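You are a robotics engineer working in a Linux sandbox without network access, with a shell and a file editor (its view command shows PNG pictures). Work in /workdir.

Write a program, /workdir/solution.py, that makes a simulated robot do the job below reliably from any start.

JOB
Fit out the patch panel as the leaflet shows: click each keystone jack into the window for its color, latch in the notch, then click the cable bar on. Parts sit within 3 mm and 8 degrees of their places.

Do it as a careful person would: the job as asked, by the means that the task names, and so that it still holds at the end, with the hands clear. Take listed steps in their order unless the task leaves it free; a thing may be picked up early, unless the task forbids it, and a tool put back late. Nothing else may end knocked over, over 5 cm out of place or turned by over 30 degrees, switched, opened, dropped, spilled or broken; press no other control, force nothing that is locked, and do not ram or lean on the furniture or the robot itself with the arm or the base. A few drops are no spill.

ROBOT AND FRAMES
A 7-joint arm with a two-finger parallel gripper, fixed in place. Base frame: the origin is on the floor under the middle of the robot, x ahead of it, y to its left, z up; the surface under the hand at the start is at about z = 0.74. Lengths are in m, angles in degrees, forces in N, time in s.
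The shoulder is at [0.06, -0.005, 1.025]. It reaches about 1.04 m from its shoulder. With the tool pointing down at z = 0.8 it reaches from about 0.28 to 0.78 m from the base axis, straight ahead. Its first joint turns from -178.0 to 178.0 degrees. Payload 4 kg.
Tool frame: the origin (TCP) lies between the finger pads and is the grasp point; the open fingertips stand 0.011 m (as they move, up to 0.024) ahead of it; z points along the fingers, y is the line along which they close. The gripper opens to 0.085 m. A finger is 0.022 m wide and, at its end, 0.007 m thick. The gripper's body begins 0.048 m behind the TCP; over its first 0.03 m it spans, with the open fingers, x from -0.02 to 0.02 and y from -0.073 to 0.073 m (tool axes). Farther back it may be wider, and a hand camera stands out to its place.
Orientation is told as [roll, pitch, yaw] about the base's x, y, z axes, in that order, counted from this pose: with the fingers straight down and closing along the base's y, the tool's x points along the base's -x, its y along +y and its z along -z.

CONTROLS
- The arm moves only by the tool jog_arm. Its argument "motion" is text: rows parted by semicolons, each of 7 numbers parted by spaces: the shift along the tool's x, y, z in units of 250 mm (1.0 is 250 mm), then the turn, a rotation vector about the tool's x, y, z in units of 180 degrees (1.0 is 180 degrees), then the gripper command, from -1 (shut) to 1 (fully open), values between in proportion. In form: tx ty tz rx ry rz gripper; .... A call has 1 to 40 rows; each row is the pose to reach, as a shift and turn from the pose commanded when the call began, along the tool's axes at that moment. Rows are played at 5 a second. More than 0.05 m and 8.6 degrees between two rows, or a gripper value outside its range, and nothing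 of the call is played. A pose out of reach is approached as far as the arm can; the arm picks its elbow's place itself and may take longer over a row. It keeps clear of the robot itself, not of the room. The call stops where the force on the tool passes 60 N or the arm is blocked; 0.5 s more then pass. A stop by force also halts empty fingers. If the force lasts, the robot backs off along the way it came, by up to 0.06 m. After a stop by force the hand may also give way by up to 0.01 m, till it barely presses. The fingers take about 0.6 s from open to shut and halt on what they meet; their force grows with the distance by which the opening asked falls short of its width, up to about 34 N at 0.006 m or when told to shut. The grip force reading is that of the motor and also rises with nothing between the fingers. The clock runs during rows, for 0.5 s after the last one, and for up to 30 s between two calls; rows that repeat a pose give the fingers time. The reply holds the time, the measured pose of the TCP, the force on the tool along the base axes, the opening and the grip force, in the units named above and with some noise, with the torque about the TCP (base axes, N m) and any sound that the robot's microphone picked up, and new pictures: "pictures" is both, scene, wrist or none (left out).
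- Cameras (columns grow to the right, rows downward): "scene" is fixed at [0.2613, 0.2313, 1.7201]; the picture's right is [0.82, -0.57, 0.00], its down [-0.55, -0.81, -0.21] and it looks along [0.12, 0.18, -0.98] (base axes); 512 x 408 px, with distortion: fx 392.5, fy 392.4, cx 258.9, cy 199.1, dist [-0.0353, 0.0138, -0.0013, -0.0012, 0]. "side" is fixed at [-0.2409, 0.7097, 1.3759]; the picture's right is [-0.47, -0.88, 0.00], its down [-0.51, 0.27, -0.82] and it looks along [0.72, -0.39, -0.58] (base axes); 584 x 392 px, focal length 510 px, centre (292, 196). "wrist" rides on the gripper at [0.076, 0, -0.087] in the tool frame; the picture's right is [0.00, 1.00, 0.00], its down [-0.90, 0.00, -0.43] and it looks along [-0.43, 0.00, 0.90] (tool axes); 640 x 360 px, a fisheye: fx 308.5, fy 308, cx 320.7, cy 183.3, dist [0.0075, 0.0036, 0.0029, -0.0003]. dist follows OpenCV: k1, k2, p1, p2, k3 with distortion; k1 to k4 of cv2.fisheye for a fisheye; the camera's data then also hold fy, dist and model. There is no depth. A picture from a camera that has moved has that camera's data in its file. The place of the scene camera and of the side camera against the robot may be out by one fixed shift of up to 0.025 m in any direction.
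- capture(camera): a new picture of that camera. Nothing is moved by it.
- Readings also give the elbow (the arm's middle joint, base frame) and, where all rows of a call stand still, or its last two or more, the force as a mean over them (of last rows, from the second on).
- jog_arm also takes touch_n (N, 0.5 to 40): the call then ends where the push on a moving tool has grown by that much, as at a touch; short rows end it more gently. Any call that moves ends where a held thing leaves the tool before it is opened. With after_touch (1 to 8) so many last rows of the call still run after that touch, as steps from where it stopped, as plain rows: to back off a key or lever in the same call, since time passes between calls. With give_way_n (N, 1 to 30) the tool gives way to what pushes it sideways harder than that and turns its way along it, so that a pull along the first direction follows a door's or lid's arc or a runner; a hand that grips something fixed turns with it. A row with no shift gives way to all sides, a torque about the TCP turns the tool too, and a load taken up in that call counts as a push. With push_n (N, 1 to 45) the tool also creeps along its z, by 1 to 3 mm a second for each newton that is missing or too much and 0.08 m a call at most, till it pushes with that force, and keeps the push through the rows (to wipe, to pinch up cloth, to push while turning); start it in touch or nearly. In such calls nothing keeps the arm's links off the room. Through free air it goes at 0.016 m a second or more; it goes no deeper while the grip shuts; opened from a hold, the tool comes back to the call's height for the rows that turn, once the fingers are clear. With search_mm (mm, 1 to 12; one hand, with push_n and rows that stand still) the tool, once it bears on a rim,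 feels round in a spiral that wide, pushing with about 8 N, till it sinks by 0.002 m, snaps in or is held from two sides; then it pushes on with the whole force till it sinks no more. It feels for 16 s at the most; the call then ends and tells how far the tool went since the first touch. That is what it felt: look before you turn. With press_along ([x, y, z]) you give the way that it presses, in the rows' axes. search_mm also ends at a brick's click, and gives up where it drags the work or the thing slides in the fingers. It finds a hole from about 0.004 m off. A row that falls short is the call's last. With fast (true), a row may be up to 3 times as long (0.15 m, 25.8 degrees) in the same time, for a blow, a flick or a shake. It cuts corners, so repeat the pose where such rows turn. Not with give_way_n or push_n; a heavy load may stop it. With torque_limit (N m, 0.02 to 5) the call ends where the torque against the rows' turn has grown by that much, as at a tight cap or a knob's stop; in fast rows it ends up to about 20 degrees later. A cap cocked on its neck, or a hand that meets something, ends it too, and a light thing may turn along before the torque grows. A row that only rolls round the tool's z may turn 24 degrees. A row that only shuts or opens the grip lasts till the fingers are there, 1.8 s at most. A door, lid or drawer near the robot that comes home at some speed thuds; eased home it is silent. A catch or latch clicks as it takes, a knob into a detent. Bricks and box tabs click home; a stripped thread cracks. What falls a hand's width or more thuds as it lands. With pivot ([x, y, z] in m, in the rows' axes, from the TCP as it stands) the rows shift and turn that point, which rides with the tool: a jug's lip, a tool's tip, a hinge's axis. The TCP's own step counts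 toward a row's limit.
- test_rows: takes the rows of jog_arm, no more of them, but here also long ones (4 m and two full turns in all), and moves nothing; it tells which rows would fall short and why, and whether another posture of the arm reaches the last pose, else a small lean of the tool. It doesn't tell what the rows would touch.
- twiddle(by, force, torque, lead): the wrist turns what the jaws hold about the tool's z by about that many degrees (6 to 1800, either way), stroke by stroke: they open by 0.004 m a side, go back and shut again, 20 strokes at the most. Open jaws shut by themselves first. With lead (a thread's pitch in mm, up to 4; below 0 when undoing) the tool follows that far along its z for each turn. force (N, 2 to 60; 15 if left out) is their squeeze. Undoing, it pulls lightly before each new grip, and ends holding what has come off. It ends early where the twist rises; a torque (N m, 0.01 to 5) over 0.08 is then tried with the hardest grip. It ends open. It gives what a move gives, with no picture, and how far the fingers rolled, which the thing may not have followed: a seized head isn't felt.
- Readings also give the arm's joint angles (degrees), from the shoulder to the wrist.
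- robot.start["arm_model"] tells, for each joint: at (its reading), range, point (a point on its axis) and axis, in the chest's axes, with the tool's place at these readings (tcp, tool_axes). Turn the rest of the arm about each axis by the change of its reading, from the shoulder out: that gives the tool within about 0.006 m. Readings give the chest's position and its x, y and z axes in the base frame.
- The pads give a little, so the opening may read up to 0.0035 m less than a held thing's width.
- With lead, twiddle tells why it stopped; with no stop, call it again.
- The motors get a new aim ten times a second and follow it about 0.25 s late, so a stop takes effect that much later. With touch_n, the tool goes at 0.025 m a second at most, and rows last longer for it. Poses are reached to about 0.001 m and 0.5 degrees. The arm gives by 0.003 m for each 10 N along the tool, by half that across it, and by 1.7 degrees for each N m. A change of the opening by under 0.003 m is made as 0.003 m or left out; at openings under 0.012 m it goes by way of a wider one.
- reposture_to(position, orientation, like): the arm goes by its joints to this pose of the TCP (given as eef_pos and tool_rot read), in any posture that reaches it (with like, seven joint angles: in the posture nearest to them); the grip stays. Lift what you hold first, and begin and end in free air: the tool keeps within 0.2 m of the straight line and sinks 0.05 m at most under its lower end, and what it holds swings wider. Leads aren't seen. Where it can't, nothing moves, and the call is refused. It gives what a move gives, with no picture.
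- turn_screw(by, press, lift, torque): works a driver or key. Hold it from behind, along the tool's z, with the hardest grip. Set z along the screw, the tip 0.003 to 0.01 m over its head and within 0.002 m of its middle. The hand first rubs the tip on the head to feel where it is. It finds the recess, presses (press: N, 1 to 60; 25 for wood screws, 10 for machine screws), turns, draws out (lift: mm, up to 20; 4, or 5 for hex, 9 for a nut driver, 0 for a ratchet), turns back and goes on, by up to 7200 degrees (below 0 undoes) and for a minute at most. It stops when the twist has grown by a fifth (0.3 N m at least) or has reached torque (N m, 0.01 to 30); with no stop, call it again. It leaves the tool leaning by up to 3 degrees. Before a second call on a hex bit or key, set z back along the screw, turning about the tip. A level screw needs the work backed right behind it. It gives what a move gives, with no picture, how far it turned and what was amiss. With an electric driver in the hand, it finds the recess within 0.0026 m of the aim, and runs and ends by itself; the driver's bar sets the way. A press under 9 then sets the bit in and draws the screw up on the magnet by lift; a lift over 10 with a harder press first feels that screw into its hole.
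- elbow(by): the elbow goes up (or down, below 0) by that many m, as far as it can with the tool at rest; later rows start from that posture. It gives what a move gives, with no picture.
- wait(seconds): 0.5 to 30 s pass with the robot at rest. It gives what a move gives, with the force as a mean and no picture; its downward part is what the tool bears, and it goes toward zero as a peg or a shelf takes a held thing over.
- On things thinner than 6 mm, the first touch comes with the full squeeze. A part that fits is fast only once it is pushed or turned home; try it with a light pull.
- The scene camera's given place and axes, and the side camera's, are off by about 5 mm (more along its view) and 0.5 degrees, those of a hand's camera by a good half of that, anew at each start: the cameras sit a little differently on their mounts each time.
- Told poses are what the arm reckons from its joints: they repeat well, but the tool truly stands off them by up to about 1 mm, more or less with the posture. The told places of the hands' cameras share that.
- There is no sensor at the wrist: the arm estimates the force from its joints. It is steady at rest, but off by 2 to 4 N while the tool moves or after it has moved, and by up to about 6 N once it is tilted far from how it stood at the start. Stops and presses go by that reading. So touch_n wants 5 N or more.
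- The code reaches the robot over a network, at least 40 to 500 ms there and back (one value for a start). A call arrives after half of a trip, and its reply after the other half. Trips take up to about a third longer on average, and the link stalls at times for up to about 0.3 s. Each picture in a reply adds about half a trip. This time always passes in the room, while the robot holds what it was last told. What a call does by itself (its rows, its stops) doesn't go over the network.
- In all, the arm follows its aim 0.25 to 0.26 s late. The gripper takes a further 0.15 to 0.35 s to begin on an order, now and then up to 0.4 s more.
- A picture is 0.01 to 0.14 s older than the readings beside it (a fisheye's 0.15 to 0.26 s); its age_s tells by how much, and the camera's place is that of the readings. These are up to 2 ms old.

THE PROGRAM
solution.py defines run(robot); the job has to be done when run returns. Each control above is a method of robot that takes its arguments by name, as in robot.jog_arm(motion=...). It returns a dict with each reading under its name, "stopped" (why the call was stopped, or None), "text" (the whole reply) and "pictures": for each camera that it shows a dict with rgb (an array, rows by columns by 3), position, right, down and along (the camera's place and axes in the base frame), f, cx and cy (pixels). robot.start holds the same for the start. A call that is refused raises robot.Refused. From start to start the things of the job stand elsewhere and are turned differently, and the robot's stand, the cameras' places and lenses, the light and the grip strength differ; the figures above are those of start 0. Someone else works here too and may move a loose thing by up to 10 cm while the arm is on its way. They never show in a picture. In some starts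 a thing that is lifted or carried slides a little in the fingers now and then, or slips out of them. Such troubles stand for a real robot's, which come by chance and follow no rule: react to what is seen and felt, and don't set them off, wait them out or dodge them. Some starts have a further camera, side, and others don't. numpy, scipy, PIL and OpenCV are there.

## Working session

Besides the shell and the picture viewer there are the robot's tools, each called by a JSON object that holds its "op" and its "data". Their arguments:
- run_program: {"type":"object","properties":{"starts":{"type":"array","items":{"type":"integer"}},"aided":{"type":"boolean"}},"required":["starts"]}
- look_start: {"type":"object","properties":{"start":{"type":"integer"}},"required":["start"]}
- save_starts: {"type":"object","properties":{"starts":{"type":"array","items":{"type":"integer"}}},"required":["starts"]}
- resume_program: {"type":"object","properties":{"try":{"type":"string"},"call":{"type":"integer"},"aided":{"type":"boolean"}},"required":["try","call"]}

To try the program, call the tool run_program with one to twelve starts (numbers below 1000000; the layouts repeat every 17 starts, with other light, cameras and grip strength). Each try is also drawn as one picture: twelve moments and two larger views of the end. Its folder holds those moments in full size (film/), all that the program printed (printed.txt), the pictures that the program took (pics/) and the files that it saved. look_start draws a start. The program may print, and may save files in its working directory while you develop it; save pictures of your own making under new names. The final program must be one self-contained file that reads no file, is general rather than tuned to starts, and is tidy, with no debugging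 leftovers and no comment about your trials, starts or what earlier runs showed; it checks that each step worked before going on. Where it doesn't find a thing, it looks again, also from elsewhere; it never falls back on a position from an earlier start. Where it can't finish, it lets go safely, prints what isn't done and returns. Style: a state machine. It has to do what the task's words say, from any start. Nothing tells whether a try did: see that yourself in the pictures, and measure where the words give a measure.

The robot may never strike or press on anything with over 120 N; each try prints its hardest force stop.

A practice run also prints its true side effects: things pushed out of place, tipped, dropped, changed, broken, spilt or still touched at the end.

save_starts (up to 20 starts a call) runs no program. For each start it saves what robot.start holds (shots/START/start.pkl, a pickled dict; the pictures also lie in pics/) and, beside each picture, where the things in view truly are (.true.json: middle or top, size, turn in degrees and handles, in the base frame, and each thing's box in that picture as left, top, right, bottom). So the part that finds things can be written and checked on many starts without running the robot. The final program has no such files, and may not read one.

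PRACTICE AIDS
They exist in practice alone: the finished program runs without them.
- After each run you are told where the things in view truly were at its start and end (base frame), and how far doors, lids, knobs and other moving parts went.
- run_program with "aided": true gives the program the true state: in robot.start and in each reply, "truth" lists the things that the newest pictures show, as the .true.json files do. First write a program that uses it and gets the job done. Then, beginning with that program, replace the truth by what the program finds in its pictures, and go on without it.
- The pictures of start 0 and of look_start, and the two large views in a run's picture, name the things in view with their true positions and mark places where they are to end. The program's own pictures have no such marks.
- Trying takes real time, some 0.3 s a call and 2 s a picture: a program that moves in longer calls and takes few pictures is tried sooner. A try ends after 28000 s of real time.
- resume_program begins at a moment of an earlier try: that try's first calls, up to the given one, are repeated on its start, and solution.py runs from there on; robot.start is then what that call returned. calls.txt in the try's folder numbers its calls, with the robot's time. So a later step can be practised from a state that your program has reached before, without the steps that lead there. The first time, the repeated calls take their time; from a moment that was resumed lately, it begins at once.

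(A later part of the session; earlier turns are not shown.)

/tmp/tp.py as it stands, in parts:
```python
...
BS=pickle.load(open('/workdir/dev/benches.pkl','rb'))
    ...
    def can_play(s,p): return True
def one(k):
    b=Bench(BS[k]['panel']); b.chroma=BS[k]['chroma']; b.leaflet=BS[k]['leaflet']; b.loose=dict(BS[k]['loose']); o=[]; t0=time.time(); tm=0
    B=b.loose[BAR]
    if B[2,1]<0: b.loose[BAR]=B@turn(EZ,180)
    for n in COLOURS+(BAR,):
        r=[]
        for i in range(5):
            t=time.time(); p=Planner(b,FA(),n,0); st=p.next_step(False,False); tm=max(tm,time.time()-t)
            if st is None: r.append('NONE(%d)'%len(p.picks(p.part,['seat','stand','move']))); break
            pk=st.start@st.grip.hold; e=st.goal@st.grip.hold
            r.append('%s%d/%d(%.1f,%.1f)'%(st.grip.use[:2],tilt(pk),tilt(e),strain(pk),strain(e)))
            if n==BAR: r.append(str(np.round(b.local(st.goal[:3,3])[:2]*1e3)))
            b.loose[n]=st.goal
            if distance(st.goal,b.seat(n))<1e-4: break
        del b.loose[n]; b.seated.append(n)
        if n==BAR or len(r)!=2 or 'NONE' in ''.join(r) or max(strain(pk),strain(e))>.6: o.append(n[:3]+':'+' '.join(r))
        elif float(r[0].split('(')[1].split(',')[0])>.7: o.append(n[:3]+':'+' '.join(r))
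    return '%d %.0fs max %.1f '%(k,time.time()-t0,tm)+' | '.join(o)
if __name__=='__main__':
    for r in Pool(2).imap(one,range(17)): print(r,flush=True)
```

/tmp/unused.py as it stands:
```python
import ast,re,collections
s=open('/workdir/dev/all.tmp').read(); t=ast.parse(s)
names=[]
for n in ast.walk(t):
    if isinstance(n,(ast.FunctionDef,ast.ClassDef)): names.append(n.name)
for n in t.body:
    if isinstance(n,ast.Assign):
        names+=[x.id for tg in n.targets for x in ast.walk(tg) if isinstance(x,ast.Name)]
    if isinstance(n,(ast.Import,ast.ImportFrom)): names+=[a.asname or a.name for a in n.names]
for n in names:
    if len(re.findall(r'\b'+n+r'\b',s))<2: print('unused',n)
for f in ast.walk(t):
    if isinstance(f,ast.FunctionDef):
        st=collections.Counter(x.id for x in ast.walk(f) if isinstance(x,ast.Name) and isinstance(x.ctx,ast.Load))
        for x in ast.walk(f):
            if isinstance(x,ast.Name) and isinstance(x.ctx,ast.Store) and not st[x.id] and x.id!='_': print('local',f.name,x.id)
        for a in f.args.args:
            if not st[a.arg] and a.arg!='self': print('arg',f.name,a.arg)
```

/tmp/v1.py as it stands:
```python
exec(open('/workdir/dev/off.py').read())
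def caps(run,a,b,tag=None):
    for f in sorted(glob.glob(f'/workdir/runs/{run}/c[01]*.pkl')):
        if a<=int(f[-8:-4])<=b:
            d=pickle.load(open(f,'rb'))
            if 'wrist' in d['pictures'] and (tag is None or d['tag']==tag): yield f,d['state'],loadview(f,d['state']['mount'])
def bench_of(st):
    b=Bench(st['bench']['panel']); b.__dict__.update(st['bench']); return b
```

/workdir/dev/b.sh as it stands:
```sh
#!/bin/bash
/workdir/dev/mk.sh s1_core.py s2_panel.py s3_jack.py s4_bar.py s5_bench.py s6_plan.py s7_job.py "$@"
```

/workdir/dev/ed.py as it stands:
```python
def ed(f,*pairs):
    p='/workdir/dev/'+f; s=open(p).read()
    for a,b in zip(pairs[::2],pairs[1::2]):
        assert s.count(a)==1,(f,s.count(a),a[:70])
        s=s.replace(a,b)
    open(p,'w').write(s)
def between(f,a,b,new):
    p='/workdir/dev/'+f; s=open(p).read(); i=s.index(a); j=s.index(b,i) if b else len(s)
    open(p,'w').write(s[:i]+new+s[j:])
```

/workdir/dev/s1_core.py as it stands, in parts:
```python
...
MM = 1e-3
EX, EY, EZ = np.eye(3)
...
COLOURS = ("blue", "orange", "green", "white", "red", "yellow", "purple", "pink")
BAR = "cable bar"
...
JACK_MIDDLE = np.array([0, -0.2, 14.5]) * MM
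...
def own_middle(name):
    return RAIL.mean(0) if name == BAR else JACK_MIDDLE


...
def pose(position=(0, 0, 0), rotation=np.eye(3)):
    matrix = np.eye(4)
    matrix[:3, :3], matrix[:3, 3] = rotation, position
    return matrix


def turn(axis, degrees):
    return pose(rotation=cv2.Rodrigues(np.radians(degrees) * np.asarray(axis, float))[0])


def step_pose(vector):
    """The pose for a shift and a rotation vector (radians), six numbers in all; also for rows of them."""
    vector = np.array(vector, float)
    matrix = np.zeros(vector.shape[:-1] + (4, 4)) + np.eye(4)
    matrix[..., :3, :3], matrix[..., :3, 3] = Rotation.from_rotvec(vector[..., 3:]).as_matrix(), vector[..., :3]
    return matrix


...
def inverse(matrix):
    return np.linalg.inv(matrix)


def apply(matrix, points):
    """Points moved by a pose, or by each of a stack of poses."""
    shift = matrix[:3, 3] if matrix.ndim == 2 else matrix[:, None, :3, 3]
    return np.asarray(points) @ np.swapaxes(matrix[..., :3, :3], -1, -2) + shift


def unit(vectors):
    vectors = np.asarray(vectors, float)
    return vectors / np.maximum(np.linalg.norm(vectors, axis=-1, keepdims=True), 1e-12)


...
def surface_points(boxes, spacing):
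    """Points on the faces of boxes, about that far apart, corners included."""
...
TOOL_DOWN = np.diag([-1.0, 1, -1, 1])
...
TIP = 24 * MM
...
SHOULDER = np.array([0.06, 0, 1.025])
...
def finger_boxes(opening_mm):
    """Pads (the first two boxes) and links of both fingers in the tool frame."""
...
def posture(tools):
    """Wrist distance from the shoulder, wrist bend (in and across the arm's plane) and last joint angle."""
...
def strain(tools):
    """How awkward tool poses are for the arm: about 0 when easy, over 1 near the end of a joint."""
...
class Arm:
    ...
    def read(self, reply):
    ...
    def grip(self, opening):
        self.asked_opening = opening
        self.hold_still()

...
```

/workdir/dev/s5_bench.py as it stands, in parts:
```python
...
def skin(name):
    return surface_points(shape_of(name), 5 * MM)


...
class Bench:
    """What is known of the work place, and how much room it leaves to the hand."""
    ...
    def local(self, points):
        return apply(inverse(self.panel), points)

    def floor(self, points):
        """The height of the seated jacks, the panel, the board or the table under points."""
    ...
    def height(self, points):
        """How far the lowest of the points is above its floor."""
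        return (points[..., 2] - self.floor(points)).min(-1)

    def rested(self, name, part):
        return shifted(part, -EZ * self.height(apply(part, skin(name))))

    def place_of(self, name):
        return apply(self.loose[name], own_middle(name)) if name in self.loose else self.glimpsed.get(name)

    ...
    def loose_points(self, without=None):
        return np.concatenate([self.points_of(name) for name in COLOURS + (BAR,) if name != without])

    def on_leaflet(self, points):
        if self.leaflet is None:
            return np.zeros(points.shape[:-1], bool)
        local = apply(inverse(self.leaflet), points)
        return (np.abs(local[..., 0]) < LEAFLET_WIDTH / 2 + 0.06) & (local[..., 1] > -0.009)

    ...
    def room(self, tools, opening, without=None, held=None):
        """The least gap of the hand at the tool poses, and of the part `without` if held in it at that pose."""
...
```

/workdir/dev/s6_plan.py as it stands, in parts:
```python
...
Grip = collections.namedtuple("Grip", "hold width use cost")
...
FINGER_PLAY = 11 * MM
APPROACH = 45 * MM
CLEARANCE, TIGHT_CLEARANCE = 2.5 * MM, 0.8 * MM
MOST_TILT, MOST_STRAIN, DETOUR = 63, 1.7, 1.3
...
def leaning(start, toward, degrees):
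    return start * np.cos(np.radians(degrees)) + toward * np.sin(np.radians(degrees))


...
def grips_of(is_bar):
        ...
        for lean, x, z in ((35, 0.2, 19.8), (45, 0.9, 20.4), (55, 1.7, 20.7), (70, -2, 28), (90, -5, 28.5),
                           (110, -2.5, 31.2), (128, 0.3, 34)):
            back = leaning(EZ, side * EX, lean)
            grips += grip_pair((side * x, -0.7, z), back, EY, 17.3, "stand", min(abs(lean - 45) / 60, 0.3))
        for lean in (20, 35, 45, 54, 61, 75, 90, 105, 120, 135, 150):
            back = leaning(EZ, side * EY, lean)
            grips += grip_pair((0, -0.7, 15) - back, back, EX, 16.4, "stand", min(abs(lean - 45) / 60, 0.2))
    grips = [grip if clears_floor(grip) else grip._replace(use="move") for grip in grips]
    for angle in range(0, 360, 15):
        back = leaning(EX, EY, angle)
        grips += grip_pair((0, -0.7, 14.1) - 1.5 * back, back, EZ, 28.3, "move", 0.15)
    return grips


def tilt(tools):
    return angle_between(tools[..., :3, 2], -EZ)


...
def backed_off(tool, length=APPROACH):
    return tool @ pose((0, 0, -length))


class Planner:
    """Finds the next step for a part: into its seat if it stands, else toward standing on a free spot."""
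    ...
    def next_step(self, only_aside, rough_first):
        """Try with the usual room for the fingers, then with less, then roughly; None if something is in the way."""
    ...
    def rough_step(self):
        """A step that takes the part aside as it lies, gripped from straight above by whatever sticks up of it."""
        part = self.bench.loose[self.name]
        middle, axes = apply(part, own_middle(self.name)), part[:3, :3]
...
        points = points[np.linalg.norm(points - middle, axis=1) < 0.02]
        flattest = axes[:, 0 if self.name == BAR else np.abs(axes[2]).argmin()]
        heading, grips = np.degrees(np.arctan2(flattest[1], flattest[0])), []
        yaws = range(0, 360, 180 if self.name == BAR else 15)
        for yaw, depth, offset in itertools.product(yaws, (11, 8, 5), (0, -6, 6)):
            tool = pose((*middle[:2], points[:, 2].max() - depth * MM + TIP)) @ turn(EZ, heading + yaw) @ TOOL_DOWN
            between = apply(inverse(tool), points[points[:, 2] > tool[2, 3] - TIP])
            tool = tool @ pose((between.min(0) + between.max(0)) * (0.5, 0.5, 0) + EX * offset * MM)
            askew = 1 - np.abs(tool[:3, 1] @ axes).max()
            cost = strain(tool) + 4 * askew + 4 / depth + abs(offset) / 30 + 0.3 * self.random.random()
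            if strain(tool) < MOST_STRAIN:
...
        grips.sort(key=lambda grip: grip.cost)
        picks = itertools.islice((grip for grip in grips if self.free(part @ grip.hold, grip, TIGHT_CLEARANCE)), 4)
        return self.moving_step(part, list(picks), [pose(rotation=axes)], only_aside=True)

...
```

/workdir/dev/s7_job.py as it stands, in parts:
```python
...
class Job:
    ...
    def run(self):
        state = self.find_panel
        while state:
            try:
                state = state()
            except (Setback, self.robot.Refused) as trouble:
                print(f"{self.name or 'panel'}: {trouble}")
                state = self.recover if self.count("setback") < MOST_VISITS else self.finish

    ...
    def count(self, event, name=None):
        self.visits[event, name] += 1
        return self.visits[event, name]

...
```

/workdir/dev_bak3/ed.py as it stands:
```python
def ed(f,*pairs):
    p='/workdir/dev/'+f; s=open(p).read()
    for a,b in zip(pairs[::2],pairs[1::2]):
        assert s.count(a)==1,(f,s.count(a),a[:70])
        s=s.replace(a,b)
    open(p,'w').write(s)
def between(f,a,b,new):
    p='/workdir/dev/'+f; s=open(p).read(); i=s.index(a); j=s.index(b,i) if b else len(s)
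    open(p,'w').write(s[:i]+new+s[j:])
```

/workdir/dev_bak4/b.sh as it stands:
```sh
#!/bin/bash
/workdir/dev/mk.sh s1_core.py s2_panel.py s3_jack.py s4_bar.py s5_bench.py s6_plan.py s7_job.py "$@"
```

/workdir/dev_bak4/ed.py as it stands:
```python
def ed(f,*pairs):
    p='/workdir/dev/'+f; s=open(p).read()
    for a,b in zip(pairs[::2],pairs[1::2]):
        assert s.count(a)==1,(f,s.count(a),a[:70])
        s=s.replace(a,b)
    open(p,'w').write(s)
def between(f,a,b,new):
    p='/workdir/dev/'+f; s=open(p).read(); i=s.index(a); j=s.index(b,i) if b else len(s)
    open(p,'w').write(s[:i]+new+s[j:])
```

{"op": "run_program", "data": {"starts": [8,7,3], "aided": true}}

```text
start 8: the program ran to its end; ended at 72 s after 28 calls; force stops 0; side effects: none; picture: runs/035_start8/film.png
truly, at the start (base frame, m): blue keystone middle [0.436, 0.401, 0.756], turned -149.0 degrees; orange keystone middle [0.102, 0.594, 0.756], turned -61.0 degrees; green keystone middle [0.404, 0.272, 0.756], turned 120.0 degrees; white keystone middle [0.143, 0.504, 0.756], turned -108.0 degrees; red keystone middle [0.131, 0.671, 0.756], turned -20.0 degrees; yellow keystone middle [0.471, 0.433, 0.756], turned -96.0 degrees; purple keystone middle [0.16, 0.582, 0.756], turned -37.0 degrees; pink keystone middle [0.458, 0.278, 0.754], turned -45.0 degrees; cable bar middle [0.368, 0.604, 0.755], turned -25.0 degrees; patch panel middle [0.29, 0.544, 0.759], turned -45.0 degrees; panel kit board middle [0.279, 0.534, 0.748], turned -45.0 degrees
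truly, at the end (base frame, m): blue keystone middle [0.436, 0.401, 0.756], turned -149.0 degrees; orange keystone middle [0.102, 0.594, 0.756], turned -61.0 degrees; green keystone middle [0.404, 0.272, 0.756], turned 120.0 degrees; white keystone middle [0.143, 0.504, 0.756], turned -108.0 degrees; red keystone middle [0.131, 0.671, 0.756], turned -20.0 degrees; yellow keystone middle [0.471, 0.433, 0.756], turned -96.0 degrees; purple keystone middle [0.16, 0.582, 0.756], turned -37.0 degrees; pink keystone middle [0.458, 0.278, 0.754], turned -45.0 degrees; cable bar middle [0.368, 0.604, 0.755], turned -25.0 degrees; patch panel middle [0.29, 0.544, 0.759], turned -45.0 degrees; panel kit board middle [0.279, 0.534, 0.748], turned -45.0 degrees; panel leaflet middle [0.573, 0.664, 0.873], turned -48.0 degrees
panel [0.29 0.55 0.76] attempts 2 8 True
Not done: blue, orange, green, white, red, yellow, purple, pink, cable bar
calls 28 clock 72.3 cpu 9

start 7: the program ran to its end; ended at 57 s after 26 calls; force stops 0; side effects: none; picture: runs/035_start7/film.png
truly, at the start (base frame, m): blue keystone middle [0.687, 0.123, 0.748], turned 80.0 degrees; orange keystone middle [0.469, 0.321, 0.756], turned -82.0 degrees; green keystone middle [0.493, -0.064, 0.756], turned 54.0 degrees; white keystone middle [0.474, 0.237, 0.756], turned -9.0 degrees; red keystone middle [0.45, 0.4, 0.756], turned 165.0 degrees; yellow keystone middle [0.424, 0.007, 0.756], turned -96.0 degrees; purple keystone middle [0.42, 0.359, 0.756], turned -39.0 degrees; pink keystone middle [0.475, -0.108, 0.756], turned -94.0 degrees; cable bar middle [0.617, 0.18, 0.77], turned -90.0 degrees; patch panel middle [0.54, 0.18, 0.759], turned -90.0 degrees; panel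 kit board middle [0.525, 0.18, 0.748], turned -90.0 degrees
truly, at the end (base frame, m): blue keystone middle [0.687, 0.123, 0.748], turned 80.0 degrees; orange keystone middle [0.469, 0.321, 0.756], turned -82.0 degrees; green keystone middle [0.493, -0.064, 0.756], turned 54.0 degrees; white keystone middle [0.474, 0.237, 0.756], turned -9.0 degrees; red keystone middle [0.45, 0.4, 0.756], turned 165.0 degrees; yellow keystone middle [0.424, 0.007, 0.756], turned -96.0 degrees; purple keystone middle [0.42, 0.359, 0.756], turned -39.0 degrees; pink keystone middle [0.475, -0.108, 0.756], turned -94.0 degrees; cable bar middle [0.617, 0.18, 0.77], turned -90.0 degrees; patch panel middle [0.54, 0.18, 0.759], turned -90.0 degrees; panel kit board middle [0.525, 0.18, 0.748], turned -90.0 degrees; panel leaflet middle [0.84, 0.167, 0.873], turned -95.0 degrees
panel [0.54 0.18 0.76] attempts 2 8 True
Not done: blue, orange, green, white, red, yellow, purple, pink, cable bar
calls 26 clock 56.6 cpu 9

start 3: the program ran to its end; ended at 73 s after 28 calls; force stops 0; side effects: none; picture: runs/035_start3/film.png
truly, at the start (base frame, m): blue keystone middle [0.487, 0.356, 0.756], turned 41.0 degrees; orange keystone middle [0.22, 0.649, 0.752], turned 55.0 degrees; green keystone middle [0.481, 0.264, 0.756], turned 75.0 degrees; white keystone middle [0.096, 0.688, 0.756], turned 125.0 degrees; red keystone middle [0.143, 0.675, 0.756], turned -7.0 degrees; yellow keystone middle [0.426, 0.393, 0.756], turned 63.0 degrees; purple keystone middle [0.053, 0.43, 0.753], turned -135.0 degrees; pink keystone middle [0.206, 0.274, 0.753], turned -116.0 degrees; cable bar middle [0.309, 0.493, 0.77], turned -45.0 degrees
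truly, at the end (base frame, m): blue keystone middle [0.487, 0.356, 0.756], turned 41.0 degrees; orange keystone middle [0.22, 0.649, 0.752], turned 55.0 degrees; green keystone middle [0.481, 0.264, 0.756], turned 75.0 degrees; white keystone middle [0.096, 0.688, 0.756], turned 125.0 degrees; red keystone middle [0.143, 0.675, 0.756], turned -7.0 degrees; yellow keystone middle [0.426, 0.393, 0.756], turned 63.0 degrees; purple keystone middle [0.053, 0.43, 0.753], turned -135.0 degrees; pink keystone middle [0.206, 0.274, 0.753], turned -116.0 degrees; cable bar middle [0.309, 0.493, 0.77], turned -45.0 degrees; patch panel middle [0.255, 0.438, 0.759], turned -45.0 degrees; panel kit board middle [0.244, 0.428, 0.748], turned -45.0 degrees; panel leaflet middle [0.578, 0.655, 0.873], turned -59.0 degrees
panel [0.25 0.44 0.76] attempts 2 8 True
Not done: blue, orange, green, white, red, yellow, purple, pink, cable bar
calls 28 clock 73.2 cpu 9
```

```bash
cd /workdir/dev && grep -n "test:" ../runs/034_start44/log.txt | head; cat > /tmp/t6.py <<'E'
exec(open('/tmp/v1.py').read())
class FA:
    tool=pose((.4,.2,1))@TOOL_DOWN; last_joint=0
    def can_play(s,p): return True
n='red'
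for c in (231,259,289):
    f,st,v=next(caps('034_start44',c,c+4)); b=bench_of(st)
    p=Planner(b,FA(),n,0); T=p.part
    print(c,T[:3,3],b.local(apply(T,JACK_MIDDLE))*1e3,'up in part',T[2,:3],'to robot',unit((SHOULDER-T[:3,3])*(1,1,0))@T[:3,:3])
    for g in p.grips:
        t=T@g.hold
        if tilt(t)<MOST_TILT+10 and strain(t)<8:
            pads = surface_points(finger_boxes(round((g.width + FINGER_PLAY / 2) / MM))[:2], 4 * MM)
            back = max(1.4 * MM - b.height(apply(t, pads)), 0) / -t[2, 2]
            t2=backed_off(t,back)
            print('  ',g.use,round(g.width*1e3),round(float(tilt(t))),'skew %.2f strain %.1f back %.1f room %.1f'%(t[2,1],strain(t),back*1e3,1e3*b.room([backed_off(t2,l) for l in np.linspace(0,APPROACH,4)],g.width+FINGER_PLAY,n)),np.round(posture(t),3))
E
OMP_NUM_THREADS=1 python /tmp/t6.py
```

```text
231 [0.2068 0.7801 0.7562] [-224.5823  121.3196   -6.8967] up in part [ 0.9625  0.0312 -0.2693] to robot [-0.2167  0.6852 -0.6953]
   move 17 22 skew 0.03 strain 5.5 back 0.0 room 5.2 [  0.736  78.49  -17.796 -49.326]
   move 17 22 skew -0.03 strain 5.8 back 0.0 room 5.2 [  0.736  78.49  -17.796 130.674]
   move 28 45 skew -0.27 strain 2.3 back 4.7 room 3.6 [ 0.729 67.852 44.43  67.104]
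   move 28 45 skew 0.27 strain 2.4 back 4.7 room 3.6 [   0.729   67.852   44.43  -112.896]
   move 28 59 skew -0.27 strain 0.6 back 9.8 room 3.5 [ 0.696 38.139 56.9   88.838]
   move 28 59 skew 0.27 strain 0.6 back 9.8 room -25.7 [  0.696  38.139  56.9   -91.162]
259 [0.2067 0.7801 0.7562] [-224.5198  121.2607   -6.8662] up in part [ 0.963   0.04   -0.2663] to robot [-0.2193  0.6908 -0.689 ]
   move 17 23 skew 0.04 strain 6.6 back 0.0 room 5.0 [  0.738  78.902 -18.403 -49.882]
   move 17 23 skew -0.04 strain 6.9 back 0.0 room 5.0 [  0.738  78.902 -18.403 130.118]
   move 28 45 skew -0.27 strain 1.8 back 4.5 room 3.6 [ 0.727 66.485 43.791 67.082]
   move 28 45 skew 0.27 strain 2.0 back 4.5 room 3.6 [   0.727   66.485   43.791 -112.918]
   move 28 59 skew -0.27 strain 0.5 back 9.3 room 3.5 [ 0.694 37.109 56.177 88.798]
   move 28 59 skew 0.27 strain 0.5 back 9.3 room -24.5 [  0.694  37.109  56.177 -91.202]
289 [0.2066 0.78   0.7565] [-224.513   121.0862   -6.5329] up in part [ 0.9644  0.0352 -0.2622] to robot [-0.2129  0.6914 -0.6903]
   move 17 23 skew 0.04 strain 5.5 back 0.0 room 5.5 [  0.736  78.543 -18.421 -50.023]
   move 17 23 skew -0.04 strain 5.8 back 0.0 room 5.5 [  0.736  78.543 -18.421 129.977]
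   move 28 45 skew -0.26 strain 1.5 back 3.9 room 3.6 [ 0.725 65.111 43.929 68.004]
   move 28 45 skew 0.26 strain 1.6 back 3.9 room 3.6 [   0.725   65.111   43.929 -111.996]
   move 28 59 skew -0.26 strain 0.5 back 8.6 room 3.5 [ 0.692 36.289 56.325 89.537]
   move 28 59 skew 0.26 strain 0.5 back 8.6 room -25.2 [  0.692  36.289  56.325 -90.463]
```

```bash
cd /workdir/dev && python - <<'E'
from ed import *
between('s6_plan.py','''        for yaw, depth, offset in itertools''','''            if strain(tool) < MOST_STRAIN:
                grips.append(Grip(inverse(part)''','''        for yaw, lean, depth, offset in itertools.product(yaws, (0, -25, 25, -45, 45), (11, 8, 5), (0, -6, 6)):
            tips = pose((*middle[:2], points[:, 2].max() - depth * MM)) @ turn(EZ, heading + yaw) @ TOOL_DOWN
            lowest = tips[2, 3] - 11 * MM * abs(np.sin(np.radians(lean)))
            between = apply(inverse(tips), points[points[:, 2] > lowest])
            centred = tips @ pose((between.min(0) + between.max(0)) * (0.5, 0.5, 0) + EX * offset * MM)
            tool = backed_off(centred @ turn(EY, lean), TIP)
            askew = 1 - np.abs(tool[:3, 1] @ axes).max()
            cost = strain(tool) + 4 * askew + abs(lean) / 60 + 4 / depth + abs(offset) / 30 + 0.3 * self.random.random()
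''')
ed('s6_plan.py','gripped from straight above by whatever sticks up of it','gripped by whatever sticks up of it',
'for angle in range(0, 360, 15):\n        back = leaning(EX, EY, angle)','for angle in np.arange(0, 360, 7.5):\n        back = leaning(EX, EY, angle)')
E
cat > /tmp/mc3.py <<'E'
src=open('/tmp/tp.py').read()
exec(src[:src.index('\ndef one(k)')])
def one(i):
    rng=np.random.default_rng(i); k=i%17; far=i>=int(sys.argv[1])
    b=Bench(BS[k]['panel']); b.chroma=BS[k]['chroma']; b.leaflet=BS[k]['leaflet']; b.loose=dict(BS[k]['loose'])
    names=sorted(COLOURS+(BAR,),key=lambda n:-np.linalg.norm(b.place_of(n)[:2]-SHOULDER[:2]))
    n=names[rng.integers(3)] if not far else names[rng.integers(9)]
    order=COLOURS+(BAR,)
    for m in order[:order.index(n)]: del b.loose[m]; b.seated.append(m)
    T0=b.loose.pop(n); c=pose(apply(T0,own_middle(n)))
    for tries in range(200):
        if far:
            a=rng.uniform(0,6.28); r=rng.uniform(.04,.1)
            T=b.rested(n,pose((r*np.cos(a),r*np.sin(a),0))@c@turn(EZ,rng.uniform(-40,40))@inverse(c)@T0)
            P=apply(T,skin(n)); L=b.local(P)
            if np.ptp(b.floor(P))>MM or b.floor(P).max()>b.panel[2,3]-5*MM or L[:,1].min()<-.16 or b.on_leaflet(P+b.panel[:3,1]*.02).any(): continue
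            if len(b.loose_points()) and cKDTree(b.loose_points()).query(P)[0].min()<8*MM: continue
        else: T=pose(rng.normal(size=3)*(1.2,1.2,.3)*MM)@c@step_pose(np.r_[0,0,0,rng.normal(size=3)*(.002 if n==BAR else .02)])@inverse(c)@T0
        break
    else: return i,k,n,far,None,'skip',0
    b.loose[n]=T; r=[]; t=time.time()
    for s in range(5):
        p=Planner(b,FA(),n,0); st=p.next_step(False,False)
        if st is None:
            st=p.next_step(True,False); r.append('NONE' if st is None else 'ASIDE')
            if st is None: break
        r.append(st.grip.use[:3]); b.loose[n]=st.goal
        if st.action=='seat': break
    return i,k,n,far,np.round(b.local(apply(T,own_middle(n)))*1e3),' '.join(r),round(time.time()-t),round(float(np.linalg.norm(T[:2,3])),2)
if __name__=='__main__':
    R=Pool(2).map(one,range(int(sys.argv[1])+int(sys.argv[2])),4)
    for far in (0,1): print(collections.Counter(r[5] for r in R if r[3]==far).most_common())
    print(max(r[6] for r in R))
    for r in R:
        if 'NONE' in r[5] or 'ASIDE' in r[5] or r[5].count(' ')>3: print(*r)
E
OMP_NUM_THREADS=1 timeout 560 python /tmp/mc3.py 170 255
```

```text
[('mov sta sea', 76), ('sta sea', 49), ('mov rol sea', 25), ('mov sea', 10), ('sea', 8), ('rou sta sea', 2)]
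[('sta sea', 94), ('mov sta sea', 91), ('mov sea', 31), ('mov rol sea', 19), ('sea', 11), ('rou mov sea', 3), ('mov mov sea', 3), ('rou mov sta sea', 1), ('hau rol sea', 1), ('sta sta sea', 1)]
7
```

```bash
cd /workdir/dev && OMP_NUM_THREADS=1 python /tmp/mc.py 150; OMP_NUM_THREADS=1 python /tmp/tp.py | grep -c NONE; awk 'length>120{print FILENAME":"FNR": "length}' s[1-7]*.py; cat s[1-7]*.py > all.tmp; python /tmp/unused.py; sed -n 95,185p s6_plan.py
```

```text
[('mo st se', 79), ('se', 20), ('st se', 18), ('mo se', 11), ('mot st se', 8), ('ro mo st se', 6), ('ro st se', 4), ('mo mo se', 1), ('mot se', 1), ('ro se', 1), ('ro', 1)] 14
0
    """
    middle, roll = pose(own_middle(name)), 0
    if name != BAR and not is_upright(part):
        return part
    if name == BAR:
        roll = min(0, LYING_ROLL, 180, key=lambda rest: abs(angle_between(part[:3, 2], EZ) - rest))
        if roll and part[:3, 1] @ (SHOULDER - part[:3, 3] if roll == 180 else EZ) < 0:
            part = part @ turn(EZ, 180)
    return levelled(part @ middle) @ turn(EX, roll) @ inverse(middle)


def backed_off(tool, length=APPROACH):
    return tool @ pose((0, 0, -length))


class Planner:
    """Finds the next step for a part: into its seat if it stands, else toward standing on a free spot."""

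    def __init__(self, bench, arm, name, seed):
        self.bench, self.arm, self.name = bench, arm, name
        self.random = np.random.default_rng(seed)
        self.pick_clearance = CLEARANCE
        self.part, self.grips = squared(name, bench.loose[name]), grips_of(name == BAR)
        self.others = cKDTree(np.concatenate([bench.loose_points(name), apply(bench.panel, skin_of_panel())])[:, :2])

    def next_step(self, only_aside, rough_first):
        """Try with the usual room for the fingers, then with less, then roughly; None if something is in the way."""
        rests = BAR_RESTS if self.name == BAR else JACK_RESTS
        step = self.rough_step() if rough_first else None
        for self.pick_clearance in (CLEARANCE, TIGHT_CLEARANCE):
            picks = self.picks(self.part, ["seat", "stand", "move"])
            step = step or (None if only_aside else self.direct_step(self.part))
            step = step or self.moving_step(self.part, picks, rests, only_aside)
            if step:
                return step
        step = self.hauling_step(only_aside) if self.name == BAR else None
        return step if step or self.moving_step(self.part, picks, rests, only_aside=True) else self.rough_step()

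    def free(self, tool, grip, clearance=CLEARANCE):
        """Whether the open fingers can come to a tool pose and leave it."""
        way = [backed_off(tool, length) for length in np.linspace(0, APPROACH, 4)]
        return self.bench.room(way, grip.width + FINGER_PLAY, self.name) > clearance

    def picks(self, part, uses):
        """The grips that can be taken on the part at a pose, each as much shallower as the floor asks."""
        found = []
        for grip in self.grips:
            tool = part @ grip.hold
            if grip.use in uses and is_handy(tool, most_skew=0.6) and strain(tool) < MOST_STRAIN:
                pads = surface_points(finger_boxes(round((grip.width + FINGER_PLAY / 2) / MM))[:2], 4 * MM)
                back = max(1.4 * MM - self.bench.height(apply(tool, pads)), 0) / -tool[2, 2]
                grip = grip._replace(hold=backed_off(grip.hold, back), cost=grip.cost + strain(tool) + back / (20 * MM))
                most_back = (7 if self.name == BAR or grip.width > 25 * MM else 3.5) * MM
                if back < most_back and self.free(part @ grip.hold, grip, self.pick_clearance):
                    found.append(grip)
        return found

    def hauling_step(self, only_aside):
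        """A step that takes the bar by one leg, for when its rail can't be gripped."""
        part = self.bench.loose[BAR]
        part = part @ turn(EZ, 180) if part[:3, 0] @ self.part[:3, 0] < 0 else part
        part = self.part if self.level(self.part) else part
        return self.moving_step(part, self.picks(part, ["haul"]), BAR_RESTS, only_aside)

    def rough_step(self):
        """A step that takes the part aside as it lies, gripped by whatever sticks up of it."""
        part = self.bench.loose[self.name]
        middle, axes = apply(part, own_middle(self.name)), part[:3, :3]
        points = apply(part, surface_points(shape_of(self.name), 2 * MM))
        points = points[np.linalg.norm(points - middle, axis=1) < 0.02]
        flattest = axes[:, 0 if self.name == BAR else np.abs(axes[2]).argmin()]
        heading, grips = np.degrees(np.arctan2(flattest[1], flattest[0])), []
        yaws = range(0, 360, 180 if self.name == BAR else 15)
        for yaw, lean, depth, offset in itertools.product(yaws, (0, -25, 25, -45, 45), (11, 8, 5), (0, -6, 6)):
            tips = pose((*middle[:2], points[:, 2].max() - depth * MM)) @ turn(EZ, heading + yaw) @ TOOL_DOWN
            lowest = tips[2, 3] - 11 * MM * abs(np.sin(np.radians(lean)))
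            between = apply(inverse(tips), points[points[:, 2] > lowest])
            centred = tips @ pose((between.min(0) + between.max(0)) * (0.5, 0.5, 0) + EX * offset * MM)
            tool = backed_off(centred @ turn(EY, lean), TIP)
            askew = 1 - np.abs(tool[:3, 1] @ axes).max()
            cost = strain(tool) + 4 * askew + abs(lean) / 60 + 4 / depth + abs(offset) / 30 + 0.3 * self.random.random()
            if strain(tool) < MOST_STRAIN:
                grips.append(Grip(inverse(part) @ tool, np.ptp(between[:, 1]), "rough", cost))
        grips.sort(key=lambda grip: grip.cost)
        picks = itertools.islice((grip for grip in grips if self.free(part @ grip.hold, grip, TIGHT_CLEARANCE)), 4)
        return self.moving_step(part, list(picks), [pose(rotation=axes)], only_aside=True)

    def reachable(self, step):
        pick, end = step.start @ step.grip.hold, step.goal @ step.grip.hold
        way = sweep(self.arm.tool, backed_off(pick), self.arm.last_joint) + straight(backed_off(pick), pick)
        way += step.way or sweep(shifted(pick, 0.03 * EZ), shifted(end, 0.03 * EZ))
```

```bash
cd /workdir/dev && python - <<'E'
from ed import *
ed('s7_job.py','except (Setback, self.robot.Refused) as trouble:','except (Setback, self.robot.Refused, ValueError) as trouble:  # ValueError: a fit with too little to go on')
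ed('s6_plan.py','''        for self.pick_clearance in (CLEARANCE, TIGHT_CLEARANCE):
''','''        for clearance in (CLEARANCE, TIGHT_CLEARANCE):
            self.pick_clearance = clearance
''')
E
./b.sh; cd ..; awk 'length>120' solution.py | wc -l; grep -n -i "debug\|trial\|start [0-9]\|pickle\|open(\|truth\|log(" solution.py; wc solution.py; sed -n '/^class Job/,/def find_panel/p' solution.py | head -75; cp solution.py dev/final_candidate1.py
```

```text
0
442:    log = np.log(np.asarray(rgb) + 6.0)
515:    light = np.log(rgb.mean(-1) + 6)
 1903 11567 93699 solution.py
class Job:
    """A state machine: each state is a method that returns the next one, or None at the end."""

    def __init__(self, robot):
        self.robot, self.arm = robot, Arm(robot)
        self.eye = inverse(self.arm.tool) @ View(robot.start["pictures"]["wrist"]).told
        self.mount = np.eye(4)
        self.bench = None
        self.wanted = None    # the part whose turn it is
        self.name = None      # the part being handled: the wanted one, or one that is in its way
        self.step = None
        self.held = None      # its pose in the tool frame while it is in the fingers
        self.leads = {}       # for each jack, the places where it may be
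        self.misses = [np.zeros(3)]  # how far from the aim the windows were felt to be, along the tool's axes
        self.fumbles = 0      # picks that have failed in a row
        self.inspected = False
        self.skipped = []
        self.visits = collections.Counter()

    def run(self):
        state = self.find_panel
        while state:
            try:
                state = state()
            except (Setback, self.robot.Refused, ValueError) as trouble:  # ValueError: a fit with too little to go on
                print(f"{self.name or 'panel'}: {trouble}")
                state = self.recover if self.count("setback") < MOST_VISITS else self.finish

    # ----- helpers

    def count(self, event, name=None):
        self.visits[event, name] += 1
        return self.visits[event, name]

    def require(self, condition, complaint=None):
        if not condition:
            raise Setback(complaint or self.arm.stopped or "the arm fell short")

    def snap(self):
        picture = self.robot.capture(camera="wrist")["pictures"]["wrist"]
        return View(picture, self.mount, self.arm.tool, self.arm.opening)

    def go(self, goal):
        name = None if self.held is None else self.name
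        way = self.bench.route(self.arm.tool, goal, self.arm.opening, self.arm.last_joint, name, self.held)
        return self.arm.play(way + [goal])

    def set_fingers(self, opening):
        """Open or shut the empty fingers, rising first till they have room to swing."""
        arm = self.arm
        if abs(arm.opening - opening) > 2 * MM:
            for rise in (0, 0.02, 0.04, 0.07):
                tool = shifted(arm.tool, EZ * rise)
                if min(self.bench.room([tool], width) for width in np.linspace(arm.opening, opening, 5)) > 8 * MM:
                    break
            if rise:
                arm.move(within_reach(tool))
        arm.grip(opening)

    def look(self, target, reach, count, slant, name=None):
        """Pictures of a point from several sides."""
        views = []
        for tool in self.bench.viewpoints(self.arm.tool, self.eye, target, reach, count, slant, self.arm.opening, name):
            self.go(tool)
            views.append(self.snap())
        return views

    def look_at_panel(self, xs, reach, count, slant):
        return [view for x in xs for view in self.look(apply(self.bench.panel, (x, 0, 0)), reach, count, slant)]

    def refit_panel(self, views, free_mount=False):
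        """Fit the panel anew and keep the result if the views bear it out."""
        bench, held = self.bench, None if self.held is None else self.arm.tool @ self.held
        if not views:
            return False
```

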